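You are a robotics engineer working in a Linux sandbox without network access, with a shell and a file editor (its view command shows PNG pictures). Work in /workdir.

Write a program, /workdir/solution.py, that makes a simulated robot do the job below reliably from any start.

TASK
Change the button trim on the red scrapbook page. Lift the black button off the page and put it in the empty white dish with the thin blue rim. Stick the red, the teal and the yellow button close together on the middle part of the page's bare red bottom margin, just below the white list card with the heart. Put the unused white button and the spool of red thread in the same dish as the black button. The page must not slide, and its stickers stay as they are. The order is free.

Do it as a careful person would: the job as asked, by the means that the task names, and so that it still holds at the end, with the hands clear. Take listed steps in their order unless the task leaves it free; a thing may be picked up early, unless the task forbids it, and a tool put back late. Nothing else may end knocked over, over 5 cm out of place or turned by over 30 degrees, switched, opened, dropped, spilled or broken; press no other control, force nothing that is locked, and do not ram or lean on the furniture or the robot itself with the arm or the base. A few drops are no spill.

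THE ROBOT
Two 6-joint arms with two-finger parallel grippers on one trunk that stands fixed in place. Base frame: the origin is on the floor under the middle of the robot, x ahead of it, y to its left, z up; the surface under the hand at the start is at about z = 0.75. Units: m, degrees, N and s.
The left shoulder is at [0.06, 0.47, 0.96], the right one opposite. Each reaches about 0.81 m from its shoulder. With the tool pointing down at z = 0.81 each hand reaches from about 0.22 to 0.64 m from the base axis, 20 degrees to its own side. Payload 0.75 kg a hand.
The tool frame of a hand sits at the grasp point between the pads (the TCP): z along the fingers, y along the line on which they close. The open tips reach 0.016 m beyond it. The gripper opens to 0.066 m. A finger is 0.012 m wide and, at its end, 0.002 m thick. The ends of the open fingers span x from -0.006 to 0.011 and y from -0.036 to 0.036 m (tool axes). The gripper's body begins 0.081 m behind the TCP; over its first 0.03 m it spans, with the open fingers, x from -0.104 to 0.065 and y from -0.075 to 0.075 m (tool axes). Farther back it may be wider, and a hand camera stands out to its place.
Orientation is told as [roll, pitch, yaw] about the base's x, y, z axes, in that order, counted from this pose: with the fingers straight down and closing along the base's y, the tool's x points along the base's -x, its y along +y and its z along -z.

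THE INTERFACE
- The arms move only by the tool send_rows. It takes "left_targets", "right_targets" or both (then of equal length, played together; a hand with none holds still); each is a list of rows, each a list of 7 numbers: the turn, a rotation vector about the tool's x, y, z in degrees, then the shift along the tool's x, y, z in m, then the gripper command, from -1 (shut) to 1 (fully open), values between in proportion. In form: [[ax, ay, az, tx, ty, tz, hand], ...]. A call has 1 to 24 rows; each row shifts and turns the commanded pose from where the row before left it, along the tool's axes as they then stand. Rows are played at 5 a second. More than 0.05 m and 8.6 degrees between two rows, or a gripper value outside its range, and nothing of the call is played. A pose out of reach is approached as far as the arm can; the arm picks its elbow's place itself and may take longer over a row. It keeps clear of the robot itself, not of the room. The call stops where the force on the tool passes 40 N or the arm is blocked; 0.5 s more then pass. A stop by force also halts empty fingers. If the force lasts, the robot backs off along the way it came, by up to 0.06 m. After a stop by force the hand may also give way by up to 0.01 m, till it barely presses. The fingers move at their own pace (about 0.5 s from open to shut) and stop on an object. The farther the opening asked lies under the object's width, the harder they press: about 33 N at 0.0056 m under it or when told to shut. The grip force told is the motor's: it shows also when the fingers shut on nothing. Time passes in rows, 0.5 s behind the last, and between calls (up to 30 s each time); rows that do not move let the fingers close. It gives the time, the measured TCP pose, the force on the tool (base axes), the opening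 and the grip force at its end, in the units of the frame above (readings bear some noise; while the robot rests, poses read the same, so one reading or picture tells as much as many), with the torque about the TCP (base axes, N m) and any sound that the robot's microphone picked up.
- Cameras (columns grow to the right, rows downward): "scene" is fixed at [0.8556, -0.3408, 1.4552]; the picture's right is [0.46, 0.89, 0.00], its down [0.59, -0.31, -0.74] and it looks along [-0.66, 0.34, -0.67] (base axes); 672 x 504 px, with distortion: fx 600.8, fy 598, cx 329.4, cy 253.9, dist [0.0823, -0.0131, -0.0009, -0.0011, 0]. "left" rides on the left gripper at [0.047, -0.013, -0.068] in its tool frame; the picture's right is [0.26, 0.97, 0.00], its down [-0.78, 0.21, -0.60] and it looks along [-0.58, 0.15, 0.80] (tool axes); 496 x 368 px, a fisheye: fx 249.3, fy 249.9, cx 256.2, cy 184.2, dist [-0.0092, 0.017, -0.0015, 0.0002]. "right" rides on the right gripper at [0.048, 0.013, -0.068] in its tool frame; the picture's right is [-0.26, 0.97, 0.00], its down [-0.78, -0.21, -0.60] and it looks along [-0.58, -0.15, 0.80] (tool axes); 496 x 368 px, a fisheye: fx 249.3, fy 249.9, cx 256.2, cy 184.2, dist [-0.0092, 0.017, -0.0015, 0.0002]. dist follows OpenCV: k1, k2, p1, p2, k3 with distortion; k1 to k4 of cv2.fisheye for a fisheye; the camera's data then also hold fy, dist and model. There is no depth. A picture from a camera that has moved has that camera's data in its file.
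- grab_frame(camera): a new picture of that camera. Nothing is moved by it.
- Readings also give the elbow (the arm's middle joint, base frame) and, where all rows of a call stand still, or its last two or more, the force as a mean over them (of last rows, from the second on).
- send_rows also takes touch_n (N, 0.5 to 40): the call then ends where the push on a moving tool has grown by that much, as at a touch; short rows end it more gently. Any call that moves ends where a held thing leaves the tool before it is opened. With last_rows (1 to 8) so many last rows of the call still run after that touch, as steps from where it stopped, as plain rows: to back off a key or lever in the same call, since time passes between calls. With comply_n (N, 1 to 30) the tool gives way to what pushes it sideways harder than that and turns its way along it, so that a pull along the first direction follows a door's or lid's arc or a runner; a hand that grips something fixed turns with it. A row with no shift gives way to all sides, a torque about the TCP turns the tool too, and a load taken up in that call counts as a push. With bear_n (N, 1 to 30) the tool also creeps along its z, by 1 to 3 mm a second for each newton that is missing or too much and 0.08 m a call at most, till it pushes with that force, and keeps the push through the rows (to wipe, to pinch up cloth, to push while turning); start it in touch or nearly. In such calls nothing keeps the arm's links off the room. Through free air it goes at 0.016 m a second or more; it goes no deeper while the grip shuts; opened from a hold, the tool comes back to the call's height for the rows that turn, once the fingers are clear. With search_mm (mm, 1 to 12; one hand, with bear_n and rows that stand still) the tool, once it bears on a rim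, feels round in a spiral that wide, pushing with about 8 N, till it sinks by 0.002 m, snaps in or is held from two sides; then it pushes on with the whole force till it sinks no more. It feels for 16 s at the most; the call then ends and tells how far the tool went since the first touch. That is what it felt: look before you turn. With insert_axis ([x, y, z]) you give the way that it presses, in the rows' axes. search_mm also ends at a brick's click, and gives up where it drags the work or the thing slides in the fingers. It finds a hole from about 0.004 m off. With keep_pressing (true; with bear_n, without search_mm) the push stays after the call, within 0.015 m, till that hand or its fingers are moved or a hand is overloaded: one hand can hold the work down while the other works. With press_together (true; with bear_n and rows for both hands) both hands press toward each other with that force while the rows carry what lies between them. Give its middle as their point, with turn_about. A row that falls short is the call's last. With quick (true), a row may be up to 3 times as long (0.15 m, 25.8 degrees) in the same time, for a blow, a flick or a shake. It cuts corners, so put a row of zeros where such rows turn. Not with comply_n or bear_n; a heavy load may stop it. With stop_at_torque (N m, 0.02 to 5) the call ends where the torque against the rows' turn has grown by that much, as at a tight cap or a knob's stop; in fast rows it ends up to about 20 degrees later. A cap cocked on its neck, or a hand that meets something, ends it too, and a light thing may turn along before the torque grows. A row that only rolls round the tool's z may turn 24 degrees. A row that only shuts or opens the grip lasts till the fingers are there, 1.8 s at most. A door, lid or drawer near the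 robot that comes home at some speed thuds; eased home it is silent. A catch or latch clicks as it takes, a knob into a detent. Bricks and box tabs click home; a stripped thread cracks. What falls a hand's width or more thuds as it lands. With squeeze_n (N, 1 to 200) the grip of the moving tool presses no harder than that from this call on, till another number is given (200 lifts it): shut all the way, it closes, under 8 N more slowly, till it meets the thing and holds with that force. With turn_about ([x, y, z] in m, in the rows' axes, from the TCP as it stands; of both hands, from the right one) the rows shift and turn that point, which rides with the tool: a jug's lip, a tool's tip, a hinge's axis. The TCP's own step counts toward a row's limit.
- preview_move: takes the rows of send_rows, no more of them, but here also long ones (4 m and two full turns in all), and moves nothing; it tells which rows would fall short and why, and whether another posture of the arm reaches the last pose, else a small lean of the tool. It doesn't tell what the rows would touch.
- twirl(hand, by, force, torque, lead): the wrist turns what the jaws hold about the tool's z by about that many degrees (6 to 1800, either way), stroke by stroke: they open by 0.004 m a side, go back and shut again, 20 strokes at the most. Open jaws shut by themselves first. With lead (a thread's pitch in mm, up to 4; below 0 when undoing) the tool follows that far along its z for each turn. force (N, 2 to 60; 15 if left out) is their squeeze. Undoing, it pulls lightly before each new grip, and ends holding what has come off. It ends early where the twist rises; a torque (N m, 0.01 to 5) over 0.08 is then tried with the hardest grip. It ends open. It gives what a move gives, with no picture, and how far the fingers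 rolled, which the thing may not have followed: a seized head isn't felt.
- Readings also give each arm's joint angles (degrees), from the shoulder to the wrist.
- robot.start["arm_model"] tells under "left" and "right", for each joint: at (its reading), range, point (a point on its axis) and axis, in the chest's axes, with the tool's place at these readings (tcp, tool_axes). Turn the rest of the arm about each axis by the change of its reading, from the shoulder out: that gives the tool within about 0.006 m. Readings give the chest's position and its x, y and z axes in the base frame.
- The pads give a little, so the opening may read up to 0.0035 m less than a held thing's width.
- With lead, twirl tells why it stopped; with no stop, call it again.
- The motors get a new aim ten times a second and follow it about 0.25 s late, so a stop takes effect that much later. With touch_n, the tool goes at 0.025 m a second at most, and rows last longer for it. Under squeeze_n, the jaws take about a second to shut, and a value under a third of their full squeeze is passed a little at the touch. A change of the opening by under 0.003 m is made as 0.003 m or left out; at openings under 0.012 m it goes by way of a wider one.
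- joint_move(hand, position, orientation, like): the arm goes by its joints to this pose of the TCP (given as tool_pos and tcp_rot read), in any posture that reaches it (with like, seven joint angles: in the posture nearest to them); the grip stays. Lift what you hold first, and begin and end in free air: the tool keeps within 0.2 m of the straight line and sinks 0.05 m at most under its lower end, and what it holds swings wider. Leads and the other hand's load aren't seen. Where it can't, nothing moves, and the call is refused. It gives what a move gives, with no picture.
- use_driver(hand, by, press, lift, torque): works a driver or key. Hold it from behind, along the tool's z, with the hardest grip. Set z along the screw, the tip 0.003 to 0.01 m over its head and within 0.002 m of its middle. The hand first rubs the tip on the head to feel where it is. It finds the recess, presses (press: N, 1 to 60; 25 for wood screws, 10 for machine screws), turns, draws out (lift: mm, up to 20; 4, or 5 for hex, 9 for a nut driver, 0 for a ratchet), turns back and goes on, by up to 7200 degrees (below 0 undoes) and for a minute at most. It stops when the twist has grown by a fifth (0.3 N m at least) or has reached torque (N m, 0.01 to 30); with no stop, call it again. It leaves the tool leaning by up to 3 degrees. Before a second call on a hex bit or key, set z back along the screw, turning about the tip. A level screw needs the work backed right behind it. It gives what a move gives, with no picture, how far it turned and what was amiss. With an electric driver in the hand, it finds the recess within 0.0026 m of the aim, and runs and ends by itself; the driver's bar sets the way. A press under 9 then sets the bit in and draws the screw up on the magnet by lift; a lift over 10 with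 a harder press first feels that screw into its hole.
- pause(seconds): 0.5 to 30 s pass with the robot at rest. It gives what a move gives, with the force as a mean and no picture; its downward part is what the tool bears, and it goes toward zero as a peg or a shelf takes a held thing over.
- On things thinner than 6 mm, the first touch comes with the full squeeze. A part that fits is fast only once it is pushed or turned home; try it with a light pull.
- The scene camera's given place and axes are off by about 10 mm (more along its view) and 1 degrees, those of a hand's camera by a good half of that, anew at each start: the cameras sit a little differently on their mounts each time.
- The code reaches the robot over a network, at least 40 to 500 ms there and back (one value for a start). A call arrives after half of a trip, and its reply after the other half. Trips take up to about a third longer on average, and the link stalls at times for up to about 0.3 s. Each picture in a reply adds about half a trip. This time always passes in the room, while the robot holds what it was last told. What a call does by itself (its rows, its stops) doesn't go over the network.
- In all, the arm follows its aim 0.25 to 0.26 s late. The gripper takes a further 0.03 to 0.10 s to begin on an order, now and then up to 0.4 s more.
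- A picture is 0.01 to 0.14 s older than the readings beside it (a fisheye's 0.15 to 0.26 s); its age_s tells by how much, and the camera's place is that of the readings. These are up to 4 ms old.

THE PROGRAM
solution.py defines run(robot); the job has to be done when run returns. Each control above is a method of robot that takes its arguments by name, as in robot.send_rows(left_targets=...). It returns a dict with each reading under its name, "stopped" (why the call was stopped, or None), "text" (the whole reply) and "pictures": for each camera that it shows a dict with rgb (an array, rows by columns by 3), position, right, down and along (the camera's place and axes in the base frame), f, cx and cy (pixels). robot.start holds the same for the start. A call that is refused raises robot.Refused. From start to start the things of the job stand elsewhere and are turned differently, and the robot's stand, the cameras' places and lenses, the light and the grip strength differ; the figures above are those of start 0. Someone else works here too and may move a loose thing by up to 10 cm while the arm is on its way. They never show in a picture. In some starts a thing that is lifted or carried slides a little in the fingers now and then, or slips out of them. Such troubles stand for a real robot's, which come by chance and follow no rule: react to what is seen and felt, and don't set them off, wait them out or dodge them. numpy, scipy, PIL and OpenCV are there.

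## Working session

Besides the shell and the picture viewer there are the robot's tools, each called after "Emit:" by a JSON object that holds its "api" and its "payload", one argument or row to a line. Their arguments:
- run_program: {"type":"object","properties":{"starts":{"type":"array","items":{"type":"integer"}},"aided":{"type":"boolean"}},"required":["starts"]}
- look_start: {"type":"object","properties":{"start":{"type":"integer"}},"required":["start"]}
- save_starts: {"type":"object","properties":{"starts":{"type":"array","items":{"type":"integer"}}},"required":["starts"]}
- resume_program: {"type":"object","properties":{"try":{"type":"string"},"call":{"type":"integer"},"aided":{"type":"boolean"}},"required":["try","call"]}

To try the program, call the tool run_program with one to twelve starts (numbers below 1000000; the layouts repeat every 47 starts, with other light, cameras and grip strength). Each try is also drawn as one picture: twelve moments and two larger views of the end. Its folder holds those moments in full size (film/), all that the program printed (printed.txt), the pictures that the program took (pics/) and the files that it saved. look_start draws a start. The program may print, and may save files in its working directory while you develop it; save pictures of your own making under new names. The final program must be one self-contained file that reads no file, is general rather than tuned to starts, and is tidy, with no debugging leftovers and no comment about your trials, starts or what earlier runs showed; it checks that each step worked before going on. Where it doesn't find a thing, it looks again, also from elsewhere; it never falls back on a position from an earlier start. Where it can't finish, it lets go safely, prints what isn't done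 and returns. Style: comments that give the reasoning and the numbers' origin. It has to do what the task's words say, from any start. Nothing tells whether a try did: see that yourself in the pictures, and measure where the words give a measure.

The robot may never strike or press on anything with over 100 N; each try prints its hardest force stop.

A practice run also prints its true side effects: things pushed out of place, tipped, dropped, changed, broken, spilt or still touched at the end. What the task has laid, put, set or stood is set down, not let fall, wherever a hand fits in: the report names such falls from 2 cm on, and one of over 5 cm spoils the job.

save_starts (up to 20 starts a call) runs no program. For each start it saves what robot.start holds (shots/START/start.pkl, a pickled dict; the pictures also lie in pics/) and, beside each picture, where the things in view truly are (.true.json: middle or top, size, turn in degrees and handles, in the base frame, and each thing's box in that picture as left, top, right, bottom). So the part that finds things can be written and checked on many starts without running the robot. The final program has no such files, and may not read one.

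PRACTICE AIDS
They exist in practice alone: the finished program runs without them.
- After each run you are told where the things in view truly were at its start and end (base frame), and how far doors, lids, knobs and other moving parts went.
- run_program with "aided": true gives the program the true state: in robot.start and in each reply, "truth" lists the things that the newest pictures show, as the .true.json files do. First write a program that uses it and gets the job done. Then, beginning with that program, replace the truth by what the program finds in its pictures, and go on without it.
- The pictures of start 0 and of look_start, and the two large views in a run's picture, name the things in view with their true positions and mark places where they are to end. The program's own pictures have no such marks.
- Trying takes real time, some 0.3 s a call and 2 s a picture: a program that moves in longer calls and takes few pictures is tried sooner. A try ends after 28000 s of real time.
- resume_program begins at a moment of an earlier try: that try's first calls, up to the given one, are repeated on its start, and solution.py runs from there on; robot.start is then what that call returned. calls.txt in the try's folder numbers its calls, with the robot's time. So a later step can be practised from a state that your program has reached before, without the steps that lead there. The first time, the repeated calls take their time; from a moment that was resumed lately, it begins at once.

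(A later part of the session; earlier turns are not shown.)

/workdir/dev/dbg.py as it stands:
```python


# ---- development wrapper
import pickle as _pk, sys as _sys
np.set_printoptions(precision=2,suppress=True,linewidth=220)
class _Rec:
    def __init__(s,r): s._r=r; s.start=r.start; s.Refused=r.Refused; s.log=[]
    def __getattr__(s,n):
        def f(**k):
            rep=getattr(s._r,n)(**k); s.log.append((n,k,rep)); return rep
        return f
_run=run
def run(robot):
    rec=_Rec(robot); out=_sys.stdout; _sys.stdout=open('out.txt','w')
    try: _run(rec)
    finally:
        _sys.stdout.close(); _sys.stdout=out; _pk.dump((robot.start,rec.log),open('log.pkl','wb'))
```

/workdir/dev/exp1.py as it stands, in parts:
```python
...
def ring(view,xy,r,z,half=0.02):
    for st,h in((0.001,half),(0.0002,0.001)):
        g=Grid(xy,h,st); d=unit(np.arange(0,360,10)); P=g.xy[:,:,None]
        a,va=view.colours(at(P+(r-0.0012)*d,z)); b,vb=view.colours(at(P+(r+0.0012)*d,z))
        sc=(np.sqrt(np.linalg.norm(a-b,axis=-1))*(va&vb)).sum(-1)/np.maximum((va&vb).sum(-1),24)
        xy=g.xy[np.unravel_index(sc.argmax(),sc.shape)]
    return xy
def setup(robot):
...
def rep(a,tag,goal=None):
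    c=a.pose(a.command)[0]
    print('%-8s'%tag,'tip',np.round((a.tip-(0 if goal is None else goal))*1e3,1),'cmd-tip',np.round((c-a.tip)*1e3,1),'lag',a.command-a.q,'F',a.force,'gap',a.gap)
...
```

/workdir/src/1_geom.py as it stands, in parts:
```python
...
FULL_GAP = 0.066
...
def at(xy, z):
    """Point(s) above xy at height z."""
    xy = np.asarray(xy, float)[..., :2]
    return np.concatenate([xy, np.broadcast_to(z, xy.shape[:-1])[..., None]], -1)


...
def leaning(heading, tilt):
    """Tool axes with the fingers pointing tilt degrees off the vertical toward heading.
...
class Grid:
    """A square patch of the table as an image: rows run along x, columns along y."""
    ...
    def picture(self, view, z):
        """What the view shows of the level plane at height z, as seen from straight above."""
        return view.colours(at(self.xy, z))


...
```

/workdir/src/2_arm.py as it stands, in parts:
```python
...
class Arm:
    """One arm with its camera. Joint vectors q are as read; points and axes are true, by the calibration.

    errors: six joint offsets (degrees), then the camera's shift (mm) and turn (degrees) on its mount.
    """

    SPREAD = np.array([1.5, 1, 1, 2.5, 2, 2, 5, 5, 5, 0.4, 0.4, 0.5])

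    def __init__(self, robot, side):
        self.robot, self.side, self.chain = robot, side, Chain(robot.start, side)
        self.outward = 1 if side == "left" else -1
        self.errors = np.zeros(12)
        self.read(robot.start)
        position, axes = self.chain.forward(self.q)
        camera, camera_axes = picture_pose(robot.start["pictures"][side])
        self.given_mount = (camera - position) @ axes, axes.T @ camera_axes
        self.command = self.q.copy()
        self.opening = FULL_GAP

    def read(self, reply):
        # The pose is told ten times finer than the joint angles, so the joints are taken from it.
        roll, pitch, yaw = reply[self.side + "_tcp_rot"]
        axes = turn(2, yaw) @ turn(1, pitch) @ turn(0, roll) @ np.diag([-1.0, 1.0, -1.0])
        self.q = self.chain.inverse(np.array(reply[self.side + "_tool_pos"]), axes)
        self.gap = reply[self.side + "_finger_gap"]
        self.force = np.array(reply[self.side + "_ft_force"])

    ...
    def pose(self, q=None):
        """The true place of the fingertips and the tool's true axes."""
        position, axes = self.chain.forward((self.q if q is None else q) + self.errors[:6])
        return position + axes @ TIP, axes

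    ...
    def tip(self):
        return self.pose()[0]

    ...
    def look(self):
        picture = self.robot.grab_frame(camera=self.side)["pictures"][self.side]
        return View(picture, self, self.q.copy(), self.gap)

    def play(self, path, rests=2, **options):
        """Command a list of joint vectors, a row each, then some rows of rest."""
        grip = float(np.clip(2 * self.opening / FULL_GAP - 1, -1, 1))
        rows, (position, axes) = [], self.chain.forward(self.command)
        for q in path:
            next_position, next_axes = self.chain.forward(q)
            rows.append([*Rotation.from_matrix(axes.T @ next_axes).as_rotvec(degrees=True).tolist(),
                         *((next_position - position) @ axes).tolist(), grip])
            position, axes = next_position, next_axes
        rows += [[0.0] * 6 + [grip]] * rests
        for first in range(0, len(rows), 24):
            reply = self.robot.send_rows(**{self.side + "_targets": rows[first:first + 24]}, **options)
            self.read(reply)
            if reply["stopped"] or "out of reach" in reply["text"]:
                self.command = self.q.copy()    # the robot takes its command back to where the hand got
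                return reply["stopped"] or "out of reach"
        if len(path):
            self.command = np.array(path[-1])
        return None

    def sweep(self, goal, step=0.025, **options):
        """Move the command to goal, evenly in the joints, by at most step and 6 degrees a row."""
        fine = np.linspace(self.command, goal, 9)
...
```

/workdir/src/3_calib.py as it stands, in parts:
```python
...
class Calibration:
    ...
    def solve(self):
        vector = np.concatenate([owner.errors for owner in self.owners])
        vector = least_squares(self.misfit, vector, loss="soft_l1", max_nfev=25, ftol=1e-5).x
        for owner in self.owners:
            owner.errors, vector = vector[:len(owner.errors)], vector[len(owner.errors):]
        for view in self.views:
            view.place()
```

View /workdir/dev/a.png

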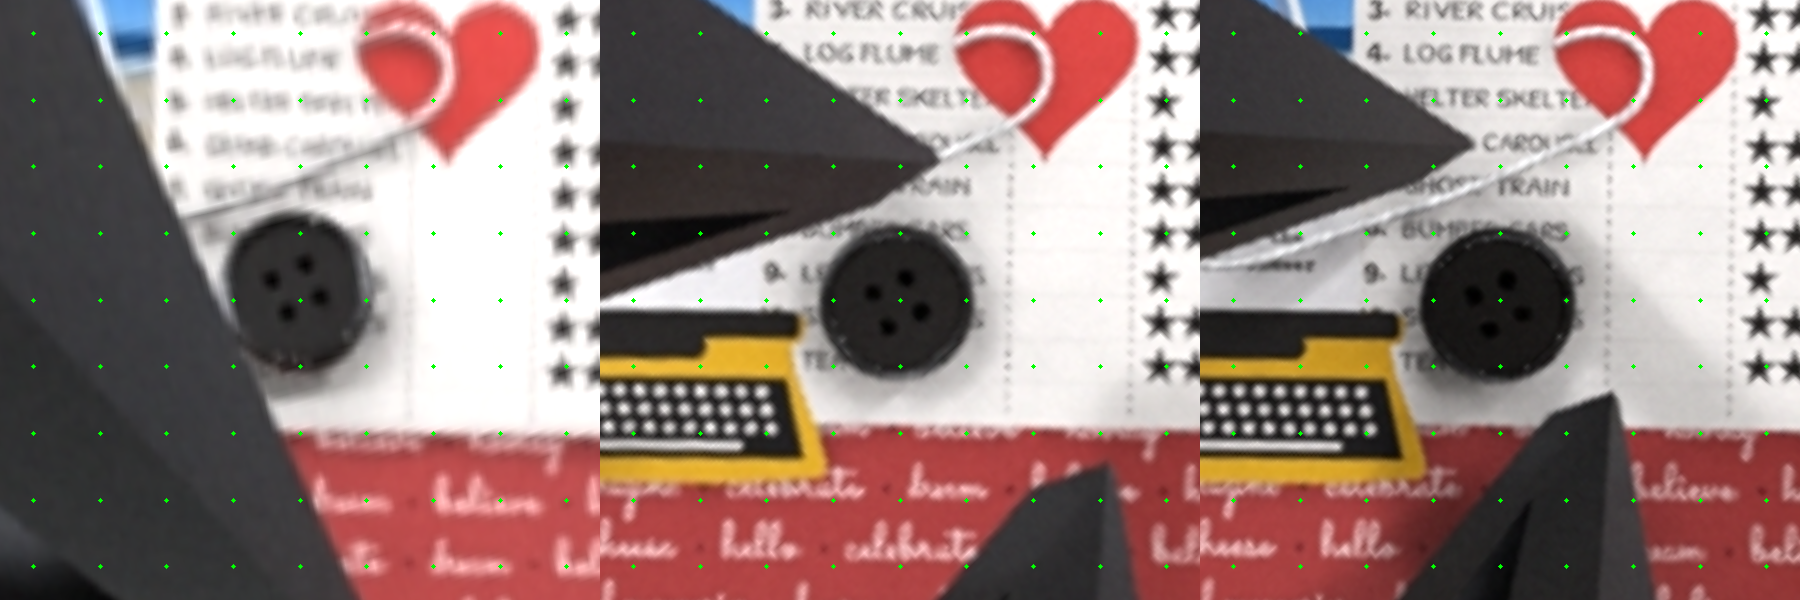

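```bash
cd /workdir; python3 - <<'E'
s=open('src/2_arm.py').read()
s=s.replace('''        self.opening = FULL_GAP

''','''        self.opening = FULL_GAP
        self.lead = np.array([-self.PLAY / 2, self.PLAY / 2])   # command minus reading, moving back and forth

''')
s=s.replace('''0.4, 0.4, 0.5])
''','''0.4, 0.4, 0.5])
    # How far a joint's command must come back before friction lets the joint turn round: a little under
    # what the readings show, so that a correction falls short rather than overshoots.
    PLAY = np.array([0.25, 2.0, 0.7, 0.6, 0.5, 0.6])
''')
s=s.replace('''        rows += [[0.0] * 6 + [grip]] * rests
''','''        rows += [[0.0] * 6 + [grip]] * rests
        before = self.q
''')
s=s.replace('''            self.command = np.array(path[-1])
''','''            self.command = np.array(path[-1])
        for joint in np.flatnonzero(abs(self.q - before) > 0.08):
            forth = int(self.q[joint] > before[joint])
            self.lead[:, joint] = (self.command - self.q)[joint] + (np.arange(2) - forth) * self.PLAY[joint]
''')
s+='''
    def levers(self):
        """How the fingertips move (m per degree) with each joint, as columns."""
        return np.column_stack([(self.pose(self.q + 0.1 * e)[0] - self.tip) * 10 for e in np.eye(6)])

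    def shift_joints(self, change, **options):
        """Turn the joints by change, leading each by what its friction needs in that direction."""
        lead = self.command - self.q
        lead = np.where(change > 0, np.maximum(lead, self.lead[1]), np.where(change < 0, np.minimum(lead, self.lead[0]), lead))
        return self.sweep(self.q + change + lead, **options)

    def nudge(self, goal):
        """A move of a few millimetres by swing, lift and wrist alone.

        The nearly straight elbow would have to turn far for it, and make the lift joint turn round.
        """
        joints, levers = [0, 1, 4], self.levers()
        change = np.zeros(6)
        change[joints] = np.linalg.solve(levers[:, joints], goal - self.tip)
        change[abs(change) * np.linalg.norm(levers, axis=0) < 0.0004] = 0
        return self.shift_joints(change, step=0.006, rests=1)

    def raise_command(self, height, **options):
        """Change the command of the lift joint alone: friction holds the others, so the tips do not wander."""
        return self.sweep(self.command + np.eye(6)[1] * height / self.levers()[2, 1], **options)
'''
open('src/2_arm.py','w').write(s)
s=open('dev/exp1.py').read()
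s=s[:s.index('def run(robot)')]
open('dev/expbase.py','w').write(s)
E
cat > dev/exp2.py <<'E'
_sift=cv2.SIFT_create()
def feat(v,B):
    g=Grid(B,0.12,0.0004); im,ok=g.picture(v,0.751); k,d=_sift.detectAndCompute(im.mean(2).astype(np.uint8),cv2.erode(ok.astype(np.uint8),np.ones((21,21)))); return np.array([p.pt[::-1] for p in k])*0.4-120,d
def moved(v0,v1,B):
    a,b=feat(v0,B),feat(v1,B); M=np.array([(m.queryIdx,m.trainIdx) for m,n in cv2.BFMatcher().knnMatch(a[1],b[1],k=2) if m.distance<0.7*n.distance])
    A,inl=cv2.estimateAffinePartial2D(a[0][M[:,0]],b[0][M[:,1]],ransacReprojThreshold=1.0); return A[:,2]
def hover(a,xy,R,z):
    a.sweep(a.joints(at(a.tip,max(0.84,a.tip[2])),a.pose()[1])) if a.tip[2]<0.81 else None
    a.sweep(a.joints(at(xy,0.84),R),rests=0); a.sweep(a.joints(at(xy,z),R),step=0.012,rests=2)
def down(a,xy,R,z,tag):
    a.shift_joints(a.joints(at(xy,z+0.012),R)-a.q,step=0.006); rep(a,tag,at(xy,z))
    for h in (0.008,0.005,0.003):
        a.nudge(at(xy,z+min(h,a.tip[2]-z))); rep(a,tag,at(xy,z))
    for i in range(5):
        if a.tip[2]<z+0.0006: break
        a.nudge(at(xy,max(z,a.tip[2]-0.001))); rep(a,tag,at(xy,z))
def pick(a,xy,R,r,z,tag):
    a.opening=2*r+0.009; hover(a,xy,R,z+0.03); xy=ring(a.look(),xy,r,z+0.003); down(a,xy,R,z,tag); v0=a.look()
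    a.opening=0; a.play([],rests=1,squeeze_n=20); a.play([],rests=2); rep(a,'shut',at(xy,z)); v1=a.look()
    a.raise_command(0.045,step=0.015); rep(a,'lifted',at(xy,z)); v2=a.look()
    return xy,v0,v1,v2
def place(a,xy,R,r,z,press,tag):
    hover(a,xy,R,z+0.03); down(a,xy,R,z,tag); v0=a.look(); tot=0
    for i in range(press): a.raise_command(-0.002,rests=1); rep(a,'press',at(xy,z))
    if press>2: a.play([],rests=8); rep(a,'held',at(xy,z))
    v1=a.look(); a.raise_command(0.002*press+0.012,step=0.01); rep(a,'unload',at(xy,z)); v2=a.look()
    a.opening=2*r+0.006; a.play([],rests=1); rep(a,'open',at(xy,z)); v3=a.look(); a.raise_command(0.035,step=0.015); rep(a,'lifted',at(xy,z)); v4=a.look()
    print('page',[moved(v0,v,xy) for v in (v1,v2,v3,v4)])
def push(a,xy,R,r,z,tag):
    # one open finger shoves the button sideways by shutting
    a.opening=0.06; side=R[:2,1]; c=xy+side*(0.03-r-0.004); hover(a,c,R,z+0.03); v0=a.look(); b0=ring(v0,xy,r,z+0.003,0.008); c=b0+side*(0.03-r-0.004); down(a,c,R,z,tag); v0=a.look()
    a.opening=0.044; a.play([],rests=4); v1=a.look(); a.opening=0.06; a.play([],rests=2); a.raise_command(0.045,step=0.015)
    print('PUSH',tag,'button',(ring(v1,xy,r,z+0.003,0.008)-ring(v0,xy,r,z+0.003,0.008))*1e3,'page',moved(v0,v1,xy))
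def run(robot):
    arms,page,B,park=setup(robot); a=arms['left']; 
    R=leaning(-3,37); hover(a,B[0],R,0.785); xy=ring(a.look(),np.array(B[0][:2]),0.0115,0.756); off=xy-B[0][:2]
    push(a,xy,R,0.0115,0.7545,'black'); xy=ring(a.look(),xy,0.0115,0.756); off=xy-B[0][:2]
    xy,v0,v1,v2=pick(a,xy,R,0.0115,0.754,'black'); print('page',moved(v0,v1,xy),moved(v0,v2,xy))
    place(a,np.array([0.46,0.09]),R,0.0115,0.753,1,'black')
    m=np.array([0.518,0.004])+off; R=leaning(-80,32)
    pick(a,np.array(B[2][:2])+off,R,0.0115,0.7522,'teal'); place(a,m+[0,-0.03],R,0.0115,0.753,1,'teal')
    pick(a,np.array(B[3][:2])+off,R,0.014,0.7522,'yellow'); place(a,m+[0,0.03],R,0.014,0.753,5,'yellow')
    push(a,m+[0,-0.03],R,0.0115,0.753,'teal'); push(a,m+[0,0.03],R,0.014,0.753,'yellow')
    a.sweep(a.joints(at(m,0.86),R)); a.look()
E
cat src/1_geom.py src/2_arm.py src/3_calib.py dev/expbase.py dev/exp2.py dev/dbg.py > solution.py
```

```text
(no output)
```

Emit:
{"api": "run_program", "payload": {
  "starts": [0],
  "aided": true
}}

```text
start 0: the program ran to its end; ended at 240 s after 188 calls; force stops 2, the hardest at 40 N; side effects: none; picture: runs/007_start0/film.png
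truly, at the start (base frame, m): self-adhesive button middle [0.571, 0.025, 0.754], turned -70.0 degrees; bead dish middle [0.249, -0.06, 0.762], turned 92.0 degrees; self-adhesive button middle [0.227, 0.207, 0.753], turned -95.0 degrees; page bottom margin top [0.518, 0.004, 0.75], turned -95.0 degrees; self-adhesive button middle [0.415, 0.185, 0.753], turned 90.0 degrees; self-adhesive button middle [0.361, -0.026, 0.753], turned -58.0 degrees; self-adhesive button middle [0.349, -0.204, 0.753], turned -113.0 degrees; thread spool middle [0.342, -0.28, 0.771], turned 44.0 degrees; film strip paper middle [0.543, 0.29, 0.75], its own corners [[0.516, 0.298, 0.75], [0.527, 0.266, 0.75], [0.57, 0.281, 0.75], [0.56, 0.313, 0.75]], 100% lying open; black paper offcut middle [0.516, 0.336, 0.75], its own corners [[0.475, 0.342, 0.75], [0.508, 0.301, 0.75], [0.554, 0.325, 0.75], [0.526, 0.377, 0.75]], 100% lying open; paper camera middle [0.543, 0.312, 0.752], its own corners [[0.525, 0.334, 0.752], [0.514, 0.308, 0.752], [0.561, 0.289, 0.752], [0.572, 0.315, 0.753]], 100% lying open; paper pennant middle [0.546, 0.317, 0.752], its own corners [[0.533, 0.317, 0.752], [0.533, 0.315, 0.752], [0.564, 0.305, 0.753], [0.554, 0.331, 0.752]], 100% lying open; paper word strip middle [0.51, 0.364, 0.751], its own corners [[0.508, 0.378, 0.751], [0.507, 0.35, 0.751], [0.512, 0.349, 0.751], [0.513, 0.378, 0.751]], 100% lying open; paper label middle [0.519, 0.358, 0.752], its own corners [[0.519, 0.372, 0.752], [0.514, 0.345, 0.752], [0.519, 0.343, 0.752], [0.524, 0.371, 0.752]], 100% lying open; short piece of twine middle [0.591, 0.037, 0.753]; paper film frame middle [0.582, 0.306, 0.753], its own corners [[0.567, 0.311, 0.752], [0.571, 0.294, 0.752], [0.596, 0.301, 0.753], [0.592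, 0.319, 0.753]], 100% lying open
truly, at the end (base frame, m): self-adhesive button middle [0.456, 0.088, 0.752], turned -70.0 degrees; bead dish middle [0.249, -0.06, 0.762], turned 92.0 degrees; self-adhesive button middle [0.227, 0.207, 0.753], turned -95.0 degrees; page bottom margin top [0.511, -0.002, 0.75], turned -94.0 degrees; self-adhesive button middle [0.51, -0.034, 0.753], turned 90.0 degrees; self-adhesive button middle [0.498, 0.026, 0.753], turned -57.0 degrees; self-adhesive button middle [0.349, -0.204, 0.753], turned -113.0 degrees; thread spool middle [0.342, -0.28, 0.771], turned 44.0 degrees; short piece of twine middle [0.586, 0.032, 0.753]; heart sticker middle [0.596, -0.005, 0.752], turned -89.0 degrees; long piece of twine middle [0.623, -0.085, 0.755]; scrapbook page middle [0.64, -0.024, 0.752], turned -94.0 degrees; ticket booth sticker middle [0.629, -0.136, 0.756], turned -89.0 degrees; star sticker middle [0.745, 0.047, 0.753], turned -89.0 degrees; brown tape roll middle [0.637, 0.236, 0.753], turned -90.0 degrees; film strip paper middle [0.543, 0.29, 0.75], its own corners [[0.516, 0.298, 0.75], [0.527, 0.266, 0.75], [0.57, 0.281, 0.75], [0.56, 0.313, 0.75]], 100% lying open
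```

```bash
cd /workdir && ls -R . | head -100 && wc -l src/*.py dev/*.py && cat src/1_geom.py
```

```text
.:
dev
pics
runs
shots
solution.py
src
start0

./dev:
a.png
b.png
b1.pkl
base.py
bundle.py
cam.py
dbg.py
exp1.py
exp2.py
expbase.py
fing.py
kin.py
mont.py
replay.py
rk.py

./pics:

./runs:
003_start19
004_start0
005_start0
005_start17
006_start0
007_start0

./runs/003_start19:
pics

./runs/003_start19/pics:
000_left.json
000_left.png
000_right.json
000_right.png
000_scene.json
000_scene.png

./runs/004_start0:
calls.txt
film
film.png
log.pkl
pics
printed.txt
solution.py

./runs/004_start0/film:
00_0s.png
01_5s.png
02_5s.png
03_12s.png
04_12s.png
05_18s.png
06_18s.png
07_22s.png
08_22s.png
09_28s.png
10_28s.png
11_28s.png

./runs/004_start0/pics:
000_left.json
000_left.png
000_right.json
000_right.png
000_scene.json
000_scene.png
002_right.json
002_right.png
012_left.json
012_left.png
015_left.json
015_left.png
026_left.json
026_left.png
027_scene.json
027_scene.png

./runs/005_start0:
calls.txt
film
film.png
log.pkl
pics
printed.txt
solution.py

./runs/005_start0/film:
00_0s.png
01_6s.png
  210 src/1_geom.py
  114 src/2_arm.py
  136 src/3_calib.py
   34 dev/base.py
   77 dev/bundle.py
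   37 dev/cam.py
   17 dev/dbg.py
   54 dev/exp1.py
   44 dev/exp2.py
   28 dev/expbase.py
   67 dev/fing.py
   34 dev/kin.py
   15 dev/mont.py
   15 dev/replay.py
   68 dev/rk.py
  950 total
"""Change the button trim on a scrapbook page.

The arms' readings are a centimetre and some degrees off, so the program first calibrates joints and
cameras against the print on the page and against its own fingertips. Each thing is then taken and set
down under the eye of the hand's camera, with the fingers leaning away from the shoulder: upright they
do not reach the page. Units: metres, degrees, newtons; base frame unless told otherwise.
"""
import itertools

import cv2
import numpy as np
from scipy import ndimage
from scipy.optimize import least_squares
from scipy.spatial.transform import Rotation

TABLE = 0.75                    # the work surface, as given
PAPER = TABLE + 0.0003          # the page's red paper; its photos and cards lie up to 5 mm higher
UP = np.array([0.0, 0.0, 1.0])

# Outline of a finger's end in the tool frame, with y counted outward from the pad: far end and near end of
# the back's edge, the two corners of the tip, far end of the pad's edge. Measured in the hand cameras.
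FINGER = np.array([[13.46, 11.76, -8.0], [8.42, 1.97, 16.0], [5.81, 0.07, 16.06],
                   [-1.27, -0.04, 15.86], [-12.24, 2.98, -15.0]]) / 1000
TIP = np.array([-0.0013, 0.0, 0.016])   # between the two tip corners that are lowest when the hand leans
FULL_GAP = 0.066


class Trouble(Exception):
    """A step did not work out; the text says what was seen."""


# ---------------------------------------------------------------- geometry

def turn(axis, degrees):
    """Rotation matrix about x, y or z (axis 0, 1 or 2)."""
    c, s = np.cos(np.radians(degrees)), np.sin(np.radians(degrees))
    i, j = (axis + 1) % 3, (axis + 2) % 3
    m = np.eye(3)
    m[i, i], m[i, j], m[j, i], m[j, j] = c, -s, s, c
    return m


def twist(vector):
    """Rotation matrix of a rotation vector in degrees."""
    return cv2.Rodrigues(np.radians(np.asarray(vector, float)))[0]


def unit(degrees):
    """Level unit vector(s) of a compass direction."""
    return np.stack([np.cos(np.radians(degrees)), np.sin(np.radians(degrees))], -1)


def bearing(vector):
    return np.degrees(np.arctan2(vector[1], vector[0]))


def wrap(degrees):
    return (degrees + 180) % 360 - 180


def at(xy, z):
    """Point(s) above xy at height z."""
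    xy = np.asarray(xy, float)[..., :2]
    return np.concatenate([xy, np.broadcast_to(z, xy.shape[:-1])[..., None]], -1)


def apart(a, b):
    """Level distance."""
    return np.linalg.norm(np.asarray(a)[..., :2] - np.asarray(b)[..., :2], axis=-1)


def leaning(heading, tilt):
    """Tool axes with the fingers pointing tilt degrees off the vertical toward heading.

    The jaws close level, across the heading, and the hand's camera is on top: at a tilt of 29 degrees it
    looks straight down on the fingertips.
    """
    return turn(2, heading) @ turn(1, -tilt) @ np.diag([1.0, -1.0, -1.0])


class Chain:
    """Kinematics of one arm. Joints: swing, lift, elbow bend, forearm roll, wrist bend, hand roll."""

    TOOL = turn(1, 90)      # tool axes in the forearm's frame with a straight wrist

    def __init__(self, start, side):
        model = start["arm_model"][side]
        points = np.array(model["point"])
        self.shoulder = points[1] + start["chest position"]
        self.upper = np.linalg.norm(points[3] - points[1])
        self.fore = np.linalg.norm(points[5] - points[3])
        self.hand = np.linalg.norm(model["tcp"] - points[5])

    def forward(self, q):
        swing = turn(2, q[0])
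        forearm = swing @ turn(1, q[2] - q[1])
        axes = forearm @ turn(0, q[3]) @ turn(1, q[4]) @ turn(0, q[5]) @ self.TOOL
        elbow = self.shoulder + self.upper * (swing @ turn(1, -q[1]))[:, 0]
        return elbow + self.fore * forearm[:, 0] + self.hand * axes[:, 2], axes

    def inverse(self, position, axes):
        """Joints with the elbow up and the wrist bent down; beyond reach the elbow comes out straight."""
        wrist = position - self.hand * axes[:, 2] - self.shoulder
        span, a, b = np.linalg.norm(wrist), self.upper, self.fore
        bend = np.arccos(np.clip((span ** 2 - a * a - b * b) / (2 * a * b), -1, 1))
        lift = np.degrees(np.arcsin(wrist[2] / span) + np.arctan2(b * np.sin(bend), a + b * np.cos(bend)))
        swing, bend = bearing(wrist), np.degrees(bend)
        m = (turn(2, swing) @ turn(1, bend - lift)).T @ axes @ self.TOOL.T
        wrist_joints = np.arctan2([m[1, 0], np.hypot(m[0, 1], m[0, 2]), m[0, 1]], [-m[2, 0], m[0, 0], m[0, 2]])
        return np.r_[swing, lift, bend, np.degrees(wrist_joints)]


# ---------------------------------------------------------------- cameras

def sample(image, pixels):
    """Image values (all channels) at fractional pixels of any shape."""
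    flat = np.nan_to_num(pixels).astype(np.float32)
    rows = flat.reshape(-1, flat.shape[-2], 2)
    values = cv2.remap(image, rows, None, cv2.INTER_LINEAR, borderMode=cv2.BORDER_CONSTANT)
    return values.reshape(pixels.shape[:-1] + image.shape[2:])


class View:
    """A picture with its lens. Its pose follows the owner's calibration (an Arm or the SceneCamera)."""

    def __init__(self, picture, owner, q=None, gap=None):
        self.rgb = np.asarray(picture["rgb"], np.float32)
        self.focal = np.array([picture["f"], picture.get("fy", picture["f"])])
        self.middle = np.array([picture["cx"], picture["cy"]])
        self.dist = np.array(picture.get("dist", np.zeros(5)), float)
        self.fisheye = picture.get("model") == "fisheye"
        self.owner, self.q, self.gap = owner, q, gap
        self.features = None
        self.place()
        self.valid = self.usable_pixels()

    def place(self):
        self.position, self.axes = self.owner.camera_pose(self.q, self.owner.errors)

    def pixels(self, rays):
        """Pixels of directions given in the camera's axes."""
        d, across = self.dist, np.hypot(rays[..., 0], rays[..., 1]) + 1e-12
        angle = np.arctan2(across, rays[..., 2])
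        if self.fisheye:
            t = np.minimum(angle, 1.6) ** 2
            flat = rays[..., :2] * (angle * (1 + t * (d[0] + t * (d[1] + t * (d[2] + t * d[3])))) / across)[..., None]
        else:
            radius = np.tan(np.minimum(angle, 0.9))     # the lens formula holds only near the picture
            x, y, t = rays[..., 0] * radius / across, rays[..., 1] * radius / across, radius ** 2
            k = 1 + t * (d[0] + t * (d[1] + t * d[4]))
            flat = np.stack([x * k + 2 * d[2] * x * y + d[3] * (t + 2 * x * x),
                             y * k + d[2] * (t + 2 * y * y) + 2 * d[3] * x * y], -1)
        return flat * self.focal + self.middle

    def project(self, points):
        return self.pixels((points - self.position) @ self.axes)

    def usable_pixels(self):
        """1 where the picture shows the room: not the fingers, nor the fisheye's dark corners."""
        valid = np.zeros(self.rgb.shape[:2], np.float32)
        valid[2:-2, 2:-2] = 1
        if self.q is None:
            return valid
        rows, columns = np.indices(valid.shape)
        valid[np.hypot(columns - self.middle[0], rows - self.middle[1]) > 1.04 * self.focal[0]] = 0
        position, axes = self.owner.mount(self.owner.errors)
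        bulk = np.vstack([[[0.02, 0.08, -0.07], [0.022, 0.028, -0.042]], FINGER, [[-0.03, 0.004, -0.07], [-0.03, 0.08, -0.07]]])
        for side in (1, -1):
            corners = (bulk + [0, self.gap / 2, 0]) * [1, side, 1]
            outline = np.concatenate([np.linspace(a, b, 8) for a, b in zip(corners, np.roll(corners, -1, 0))])
            outline = np.round(self.pixels((outline - position) @ axes)).astype(np.int32)
            cv2.fillPoly(valid, [outline], 0)
            cv2.polylines(valid, [outline], True, 0, 5)
        return valid

    def colours(self, points):
        """Colours at points in the room, and whether the picture shows each."""
        pixels = self.project(points)
        return sample(self.rgb, pixels), sample(self.valid, pixels) > 0.99


class Grid:
    """A square patch of the table as an image: rows run along x, columns along y."""

    def __init__(self, middle, half, step):
        self.step, self.corner = step, np.asarray(middle)[:2] - half
        count = np.round(2 * np.broadcast_to(half, 2) / step).astype(int) + 1
        self.xy = self.corner + step * np.moveaxis(np.indices(count), 0, -1)

    def picture(self, view, z):
        """What the view shows of the level plane at height z, as seen from straight above."""
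        return view.colours(at(self.xy, z))


def picture_pose(picture):
    axes = np.column_stack([picture["right"], picture["down"], picture["along"]])
    return np.array(picture["position"], float), Rotation.from_matrix(axes).as_matrix()


class SceneCamera:
    """The fixed camera; errors are its shift (mm) and its turn (degrees) from the given pose."""

    SPREAD = np.array([10, 10, 10, 1, 1, 1.0])      # as given for this camera

    def __init__(self, picture):
        self.position, self.axes = picture_pose(picture)
        self.errors = np.zeros(6)

    def camera_pose(self, _, errors):
        return self.position + errors[:3] / 1000, twist(errors[3:]) @ self.axes
```

```bash
cd /workdir && cat src/2_arm.py src/3_calib.py
```

```text
# ---------------------------------------------------------------- the arms

class Arm:
    """One arm with its camera. Joint vectors q are as read; points and axes are true, by the calibration.

    errors: six joint offsets (degrees), then the camera's shift (mm) and turn (degrees) on its mount.
    """

    SPREAD = np.array([1.5, 1, 1, 2.5, 2, 2, 5, 5, 5, 0.4, 0.4, 0.5])
    # How far a joint's command must come back before friction lets the joint turn round: a little under
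    # what the readings show, so that a correction falls short rather than overshoots.
    PLAY = np.array([0.25, 2.0, 0.7, 0.6, 0.5, 0.6])

    def __init__(self, robot, side):
        self.robot, self.side, self.chain = robot, side, Chain(robot.start, side)
        self.outward = 1 if side == "left" else -1
        self.errors = np.zeros(12)
        self.read(robot.start)
        position, axes = self.chain.forward(self.q)
        camera, camera_axes = picture_pose(robot.start["pictures"][side])
        self.given_mount = (camera - position) @ axes, axes.T @ camera_axes
        self.command = self.q.copy()
        self.opening = FULL_GAP
        self.lead = np.array([-self.PLAY / 2, self.PLAY / 2])   # command minus reading, moving back and forth

    def read(self, reply):
        # The pose is told ten times finer than the joint angles, so the joints are taken from it.
        roll, pitch, yaw = reply[self.side + "_tcp_rot"]
        axes = turn(2, yaw) @ turn(1, pitch) @ turn(0, roll) @ np.diag([-1.0, 1.0, -1.0])
        self.q = self.chain.inverse(np.array(reply[self.side + "_tool_pos"]), axes)
        self.gap = reply[self.side + "_finger_gap"]
        self.force = np.array(reply[self.side + "_ft_force"])

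    def mount(self, errors):
        return self.given_mount[0] + errors[6:9] / 1000, twist(errors[9:]) @ self.given_mount[1]

    def camera_pose(self, q, errors):
        position, axes = self.chain.forward(q + errors[:6])
        shift, mount_axes = self.mount(errors)
        return position + axes @ shift, axes @ mount_axes

    def pose(self, q=None):
        """The true place of the fingertips and the tool's true axes."""
        position, axes = self.chain.forward((self.q if q is None else q) + self.errors[:6])
        return position + axes @ TIP, axes

    @property
    def tip(self):
        return self.pose()[0]

    def joints(self, tip, axes):
        return self.chain.inverse(tip - axes @ TIP, axes) - self.errors[:6]

    def look(self):
        picture = self.robot.grab_frame(camera=self.side)["pictures"][self.side]
        return View(picture, self, self.q.copy(), self.gap)

    def play(self, path, rests=2, **options):
        """Command a list of joint vectors, a row each, then some rows of rest."""
        grip = float(np.clip(2 * self.opening / FULL_GAP - 1, -1, 1))
        rows, (position, axes) = [], self.chain.forward(self.command)
        for q in path:
            next_position, next_axes = self.chain.forward(q)
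            rows.append([*Rotation.from_matrix(axes.T @ next_axes).as_rotvec(degrees=True).tolist(),
                         *((next_position - position) @ axes).tolist(), grip])
            position, axes = next_position, next_axes
        rows += [[0.0] * 6 + [grip]] * rests
        before = self.q
        for first in range(0, len(rows), 24):
            reply = self.robot.send_rows(**{self.side + "_targets": rows[first:first + 24]}, **options)
            self.read(reply)
            if reply["stopped"] or "out of reach" in reply["text"]:
                self.command = self.q.copy()    # the robot takes its command back to where the hand got
                return reply["stopped"] or "out of reach"
        if len(path):
            self.command = np.array(path[-1])
        for joint in np.flatnonzero(abs(self.q - before) > 0.08):
            forth = int(self.q[joint] > before[joint])
            self.lead[:, joint] = (self.command - self.q)[joint] + (np.arange(2) - forth) * self.PLAY[joint]
        return None

    def sweep(self, goal, step=0.025, **options):
        """Move the command to goal, evenly in the joints, by at most step and 6 degrees a row."""
        fine = np.linspace(self.command, goal, 9)
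        poses = [self.chain.forward(q) for q in fine]
        shift = max(np.linalg.norm(b[0] - a[0]) for a, b in zip(poses, poses[1:]))
        angle = max(Rotation.from_matrix(a[1].T @ b[1]).magnitude() for a, b in zip(poses, poses[1:]))
        count = int(np.ceil(max(8 * shift / step, 8 * np.degrees(angle) / 6, 1)))
        return self.play(np.linspace(self.command, goal, count + 1)[1:], **options)

    def levers(self):
        """How the fingertips move (m per degree) with each joint, as columns."""
        return np.column_stack([(self.pose(self.q + 0.1 * e)[0] - self.tip) * 10 for e in np.eye(6)])

    def shift_joints(self, change, **options):
        """Turn the joints by change, leading each by what its friction needs in that direction."""
        lead = self.command - self.q
        lead = np.where(change > 0, np.maximum(lead, self.lead[1]), np.where(change < 0, np.minimum(lead, self.lead[0]), lead))
        return self.sweep(self.q + change + lead, **options)

    def nudge(self, goal):
        """A move of a few millimetres by swing, lift and wrist alone.

        The nearly straight elbow would have to turn far for it, and make the lift joint turn round.
        """
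        joints, levers = [0, 1, 4], self.levers()
        change = np.zeros(6)
        change[joints] = np.linalg.solve(levers[:, joints], goal - self.tip)
        change[abs(change) * np.linalg.norm(levers, axis=0) < 0.0004] = 0
        return self.shift_joints(change, step=0.006, rests=1)

    def raise_command(self, height, **options):
        """Change the command of the lift joint alone: friction holds the others, so the tips do not wander."""
        return self.sweep(self.command + np.eye(6)[1] * height / self.levers()[2, 1], **options)
# ---------------------------------------------------------------- calibration

def finger_outline(view, errors):
    """Pixels along the edges of both open fingers, and the normals that point off them."""
    position, axes = view.owner.mount(errors)
    pixels, normals = [], []
    for side in (1, -1):
        corners = (FINGER + [0, view.gap / 2, 0]) * [1, side, 1]
        for first, count in ((0, 10), (2, 6), (3, 12)):
            a, b = corners[first], corners[first + 1]
            points = a + np.linspace(0.15, 0.85, count)[:, None] * (b - a)
            edge = view.pixels((points - position) @ axes)
            along = np.gradient(edge, axis=0) * side
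            pixels.append(edge)
            normals.append(along[:, ::-1] * [-1, 1] / np.linalg.norm(along, axis=1)[:, None])
    return np.vstack(pixels), np.vstack(normals)


def find_fingers(views):
    """Find the open fingers' edges in one hand's pictures and fit the camera's mount to them.

    Returns the misfit (pixels) as a function of that arm's errors.
    """
    view, arm = views[0], views[0].owner
    # The background changes from picture to picture and is mostly light; the black fingers stay.
    light = np.percentile([v.rgb.max(2) for v in views], 75, axis=0).astype(np.float32)
    light = np.minimum(light / np.median(light[:80, 150:350]), 0.8)
    blurred = cv2.GaussianBlur(light, (0, 0), 1.5)
    # The mount is off by up to 15 mm, which is 40 pixels at the fingertips: first a plain search.
    shifts = np.array(list(itertools.product(range(-44, 45, 2), repeat=2)))[:, None]
    best = []
    for depth in range(-16, 17, 4):
        edge, normals = finger_outline(view, np.r_[np.zeros(8), depth, 0, 0, 0])
        step = (sample(blurred, edge + shifts + 3 * normals) - sample(blurred, edge + shifts - 3 * normals)).mean(1)
        best.append((step.max(), edge + shifts[step.argmax()]))
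    contrast, found = max(best, key=lambda entry: entry[0])
    if contrast < 0.15:
        raise Trouble(f"the {arm.side} camera does not show its fingers")

    def with_mount(mount):
        return np.r_[arm.errors[:6], mount, np.zeros(6 - len(mount))]

    mount = least_squares(lambda m: (finger_outline(view, with_mount(m))[0] - found).ravel(), np.zeros(3)).x
    mount = np.r_[mount, 0, 0, 0]
    sharp = cv2.GaussianBlur(light, (0, 0), 0.7)
    for width in (5, 3, 2):
        edge, normals = finger_outline(view, with_mount(mount))
        offsets = np.arange(-width, width + 0.01, 0.1)
        across = edge[:, None] + offsets[:, None] * normals[:, None]
        step = sample(sharp, across + 0.7 * normals[:, None]) - sample(sharp, across - 0.7 * normals[:, None])
        found = edge + offsets[step.argmax(1)][:, None] * normals

        def misfit(errors, found=found, normals=normals):
            return ((finger_outline(view, errors)[0] - found) * normals).sum(1)

        mount = least_squares(lambda m: np.r_[misfit(with_mount(m)) / 0.5, m / arm.SPREAD[6:]], mount, loss="soft_l1").x
    arm.errors = with_mount(mount)
    return misfit


class Calibration:
    """Fits the joints' offsets and the cameras' mounts so that all pictures agree on the flat page."""

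    def __init__(self, owners):
        self.owners, self.views, self.pairs, self.fingers = owners, [], [], {}
        self.sift = cv2.SIFT_create(1500, contrastThreshold=0.02)

    def describe(self, view, page):
        """Features of the page's print: place, ray, descriptor, and whether each is on the red paper."""
        grid = Grid(page.middle, 0.21, 0.0007)
        rgb, valid = grid.picture(view, PAPER)
        valid &= page.covers(grid.xy, 0.02)
        mask = cv2.erode(valid.astype(np.uint8), np.ones((15, 15), np.uint8))
        points, descriptors = self.sift.detectAndCompute(rgb.mean(2).astype(np.uint8), mask)
        if len(points) < 20:
            return None
        xy = grid.corner + grid.step * np.array([point.pt[::-1] for point in points])
        rays = (at(xy, PAPER) - view.position) @ view.axes
        red = cv2.blur((rgb[..., 0] > 1.4 * rgb[..., 1:].max(2)).astype(np.float32), (15, 15))
        on_paper = red[tuple(np.round((xy - grid.corner) / grid.step).astype(int).T)] > 0.6
        return xy, rays / np.linalg.norm(rays, axis=1)[:, None], descriptors, on_paper

    @staticmethod
    def match(a, b):
        """Rays of the same spots of print in two views, or None."""
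        pairs = np.array([(m.queryIdx, m.trainIdx) for m, second in cv2.BFMatcher().knnMatch(a[2], b[2], k=2)
                          if m.distance < 0.75 * second.distance and apart(a[0][m.queryIdx], b[0][m.trainIdx]) < 0.07])
        if len(pairs) < 20:
            return None
        _, agree = cv2.findHomography(a[0][pairs[:, 0]] * 1000, b[0][pairs[:, 1]] * 1000, cv2.RANSAC, 1.5)
        if agree is None or agree.sum() < 20:
            return None
        pairs = pairs[agree[:, 0] > 0]
        on_paper = a[3][pairs[:, 0]]
        pairs = np.vstack([part[::len(part) // 30 + 1] for part in (pairs[on_paper], pairs[~on_paper])])
        return a[1][pairs[:, 0]], b[1][pairs[:, 1]], a[3][pairs[:, 0]]

    def add(self, view, page):
        view.features = self.describe(view, page)
        if view.features is None:
            return
        for other in self.views:
            rays = self.match(view.features, other.features)
            if rays is not None:
                self.pairs.append((view, other, *rays))
        self.views.append(view)

    def links(self, owner):
        """How many pairs of this owner's own views share print."""
        return sum(a.owner is owner and b.owner is owner for a, b, *_ in self.pairs)

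    def misfit(self, vector):
        errors = dict(zip(self.owners, np.split(vector, np.cumsum([len(o.errors) for o in self.owners])[:-1])))
        poses = {view: view.owner.camera_pose(view.q, errors[view.owner]) for view in self.views}
        parts = []
        for a, b, rays_a, rays_b, on_paper in self.pairs:
            spots, slopes, pixel = [], [], []
            for view, rays in ((a, rays_a), (b, rays_b)):
                position, rays = poses[view][0], rays @ poses[view][1].T
                slopes.append(rays[:, :2] / rays[:, 2:])
                spots.append(position[:2] + (PAPER - position[2]) * slopes[-1])
                pixel.append((PAPER - position[2]) / rays[:, 2] / view.focal[0])
            gap, parallax, noise = spots[0] - spots[1], slopes[0] - slopes[1], 0.5 * np.hypot(*pixel)
            # Print off the red paper lies at an unknown height: leave out what a height would explain.
            height = ~on_paper * (gap * parallax).sum(1) / ((parallax ** 2).sum(1) + (noise / 0.005) ** 2)
            parts.append(((gap - height[:, None] * parallax) / noise[:, None]).ravel())
        parts += [misfit(errors[arm]) / 0.3 for arm, misfit in self.fingers.items()]
        return np.concatenate(parts + [errors[owner] / owner.SPREAD for owner in self.owners])

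    def solve(self):
        vector = np.concatenate([owner.errors for owner in self.owners])
        vector = least_squares(self.misfit, vector, loss="soft_l1", max_nfev=25, ftol=1e-5).x
        for owner in self.owners:
            owner.errors, vector = vector[:len(owner.errors)], vector[len(owner.errors):]
        for view in self.views:
            view.place()
```

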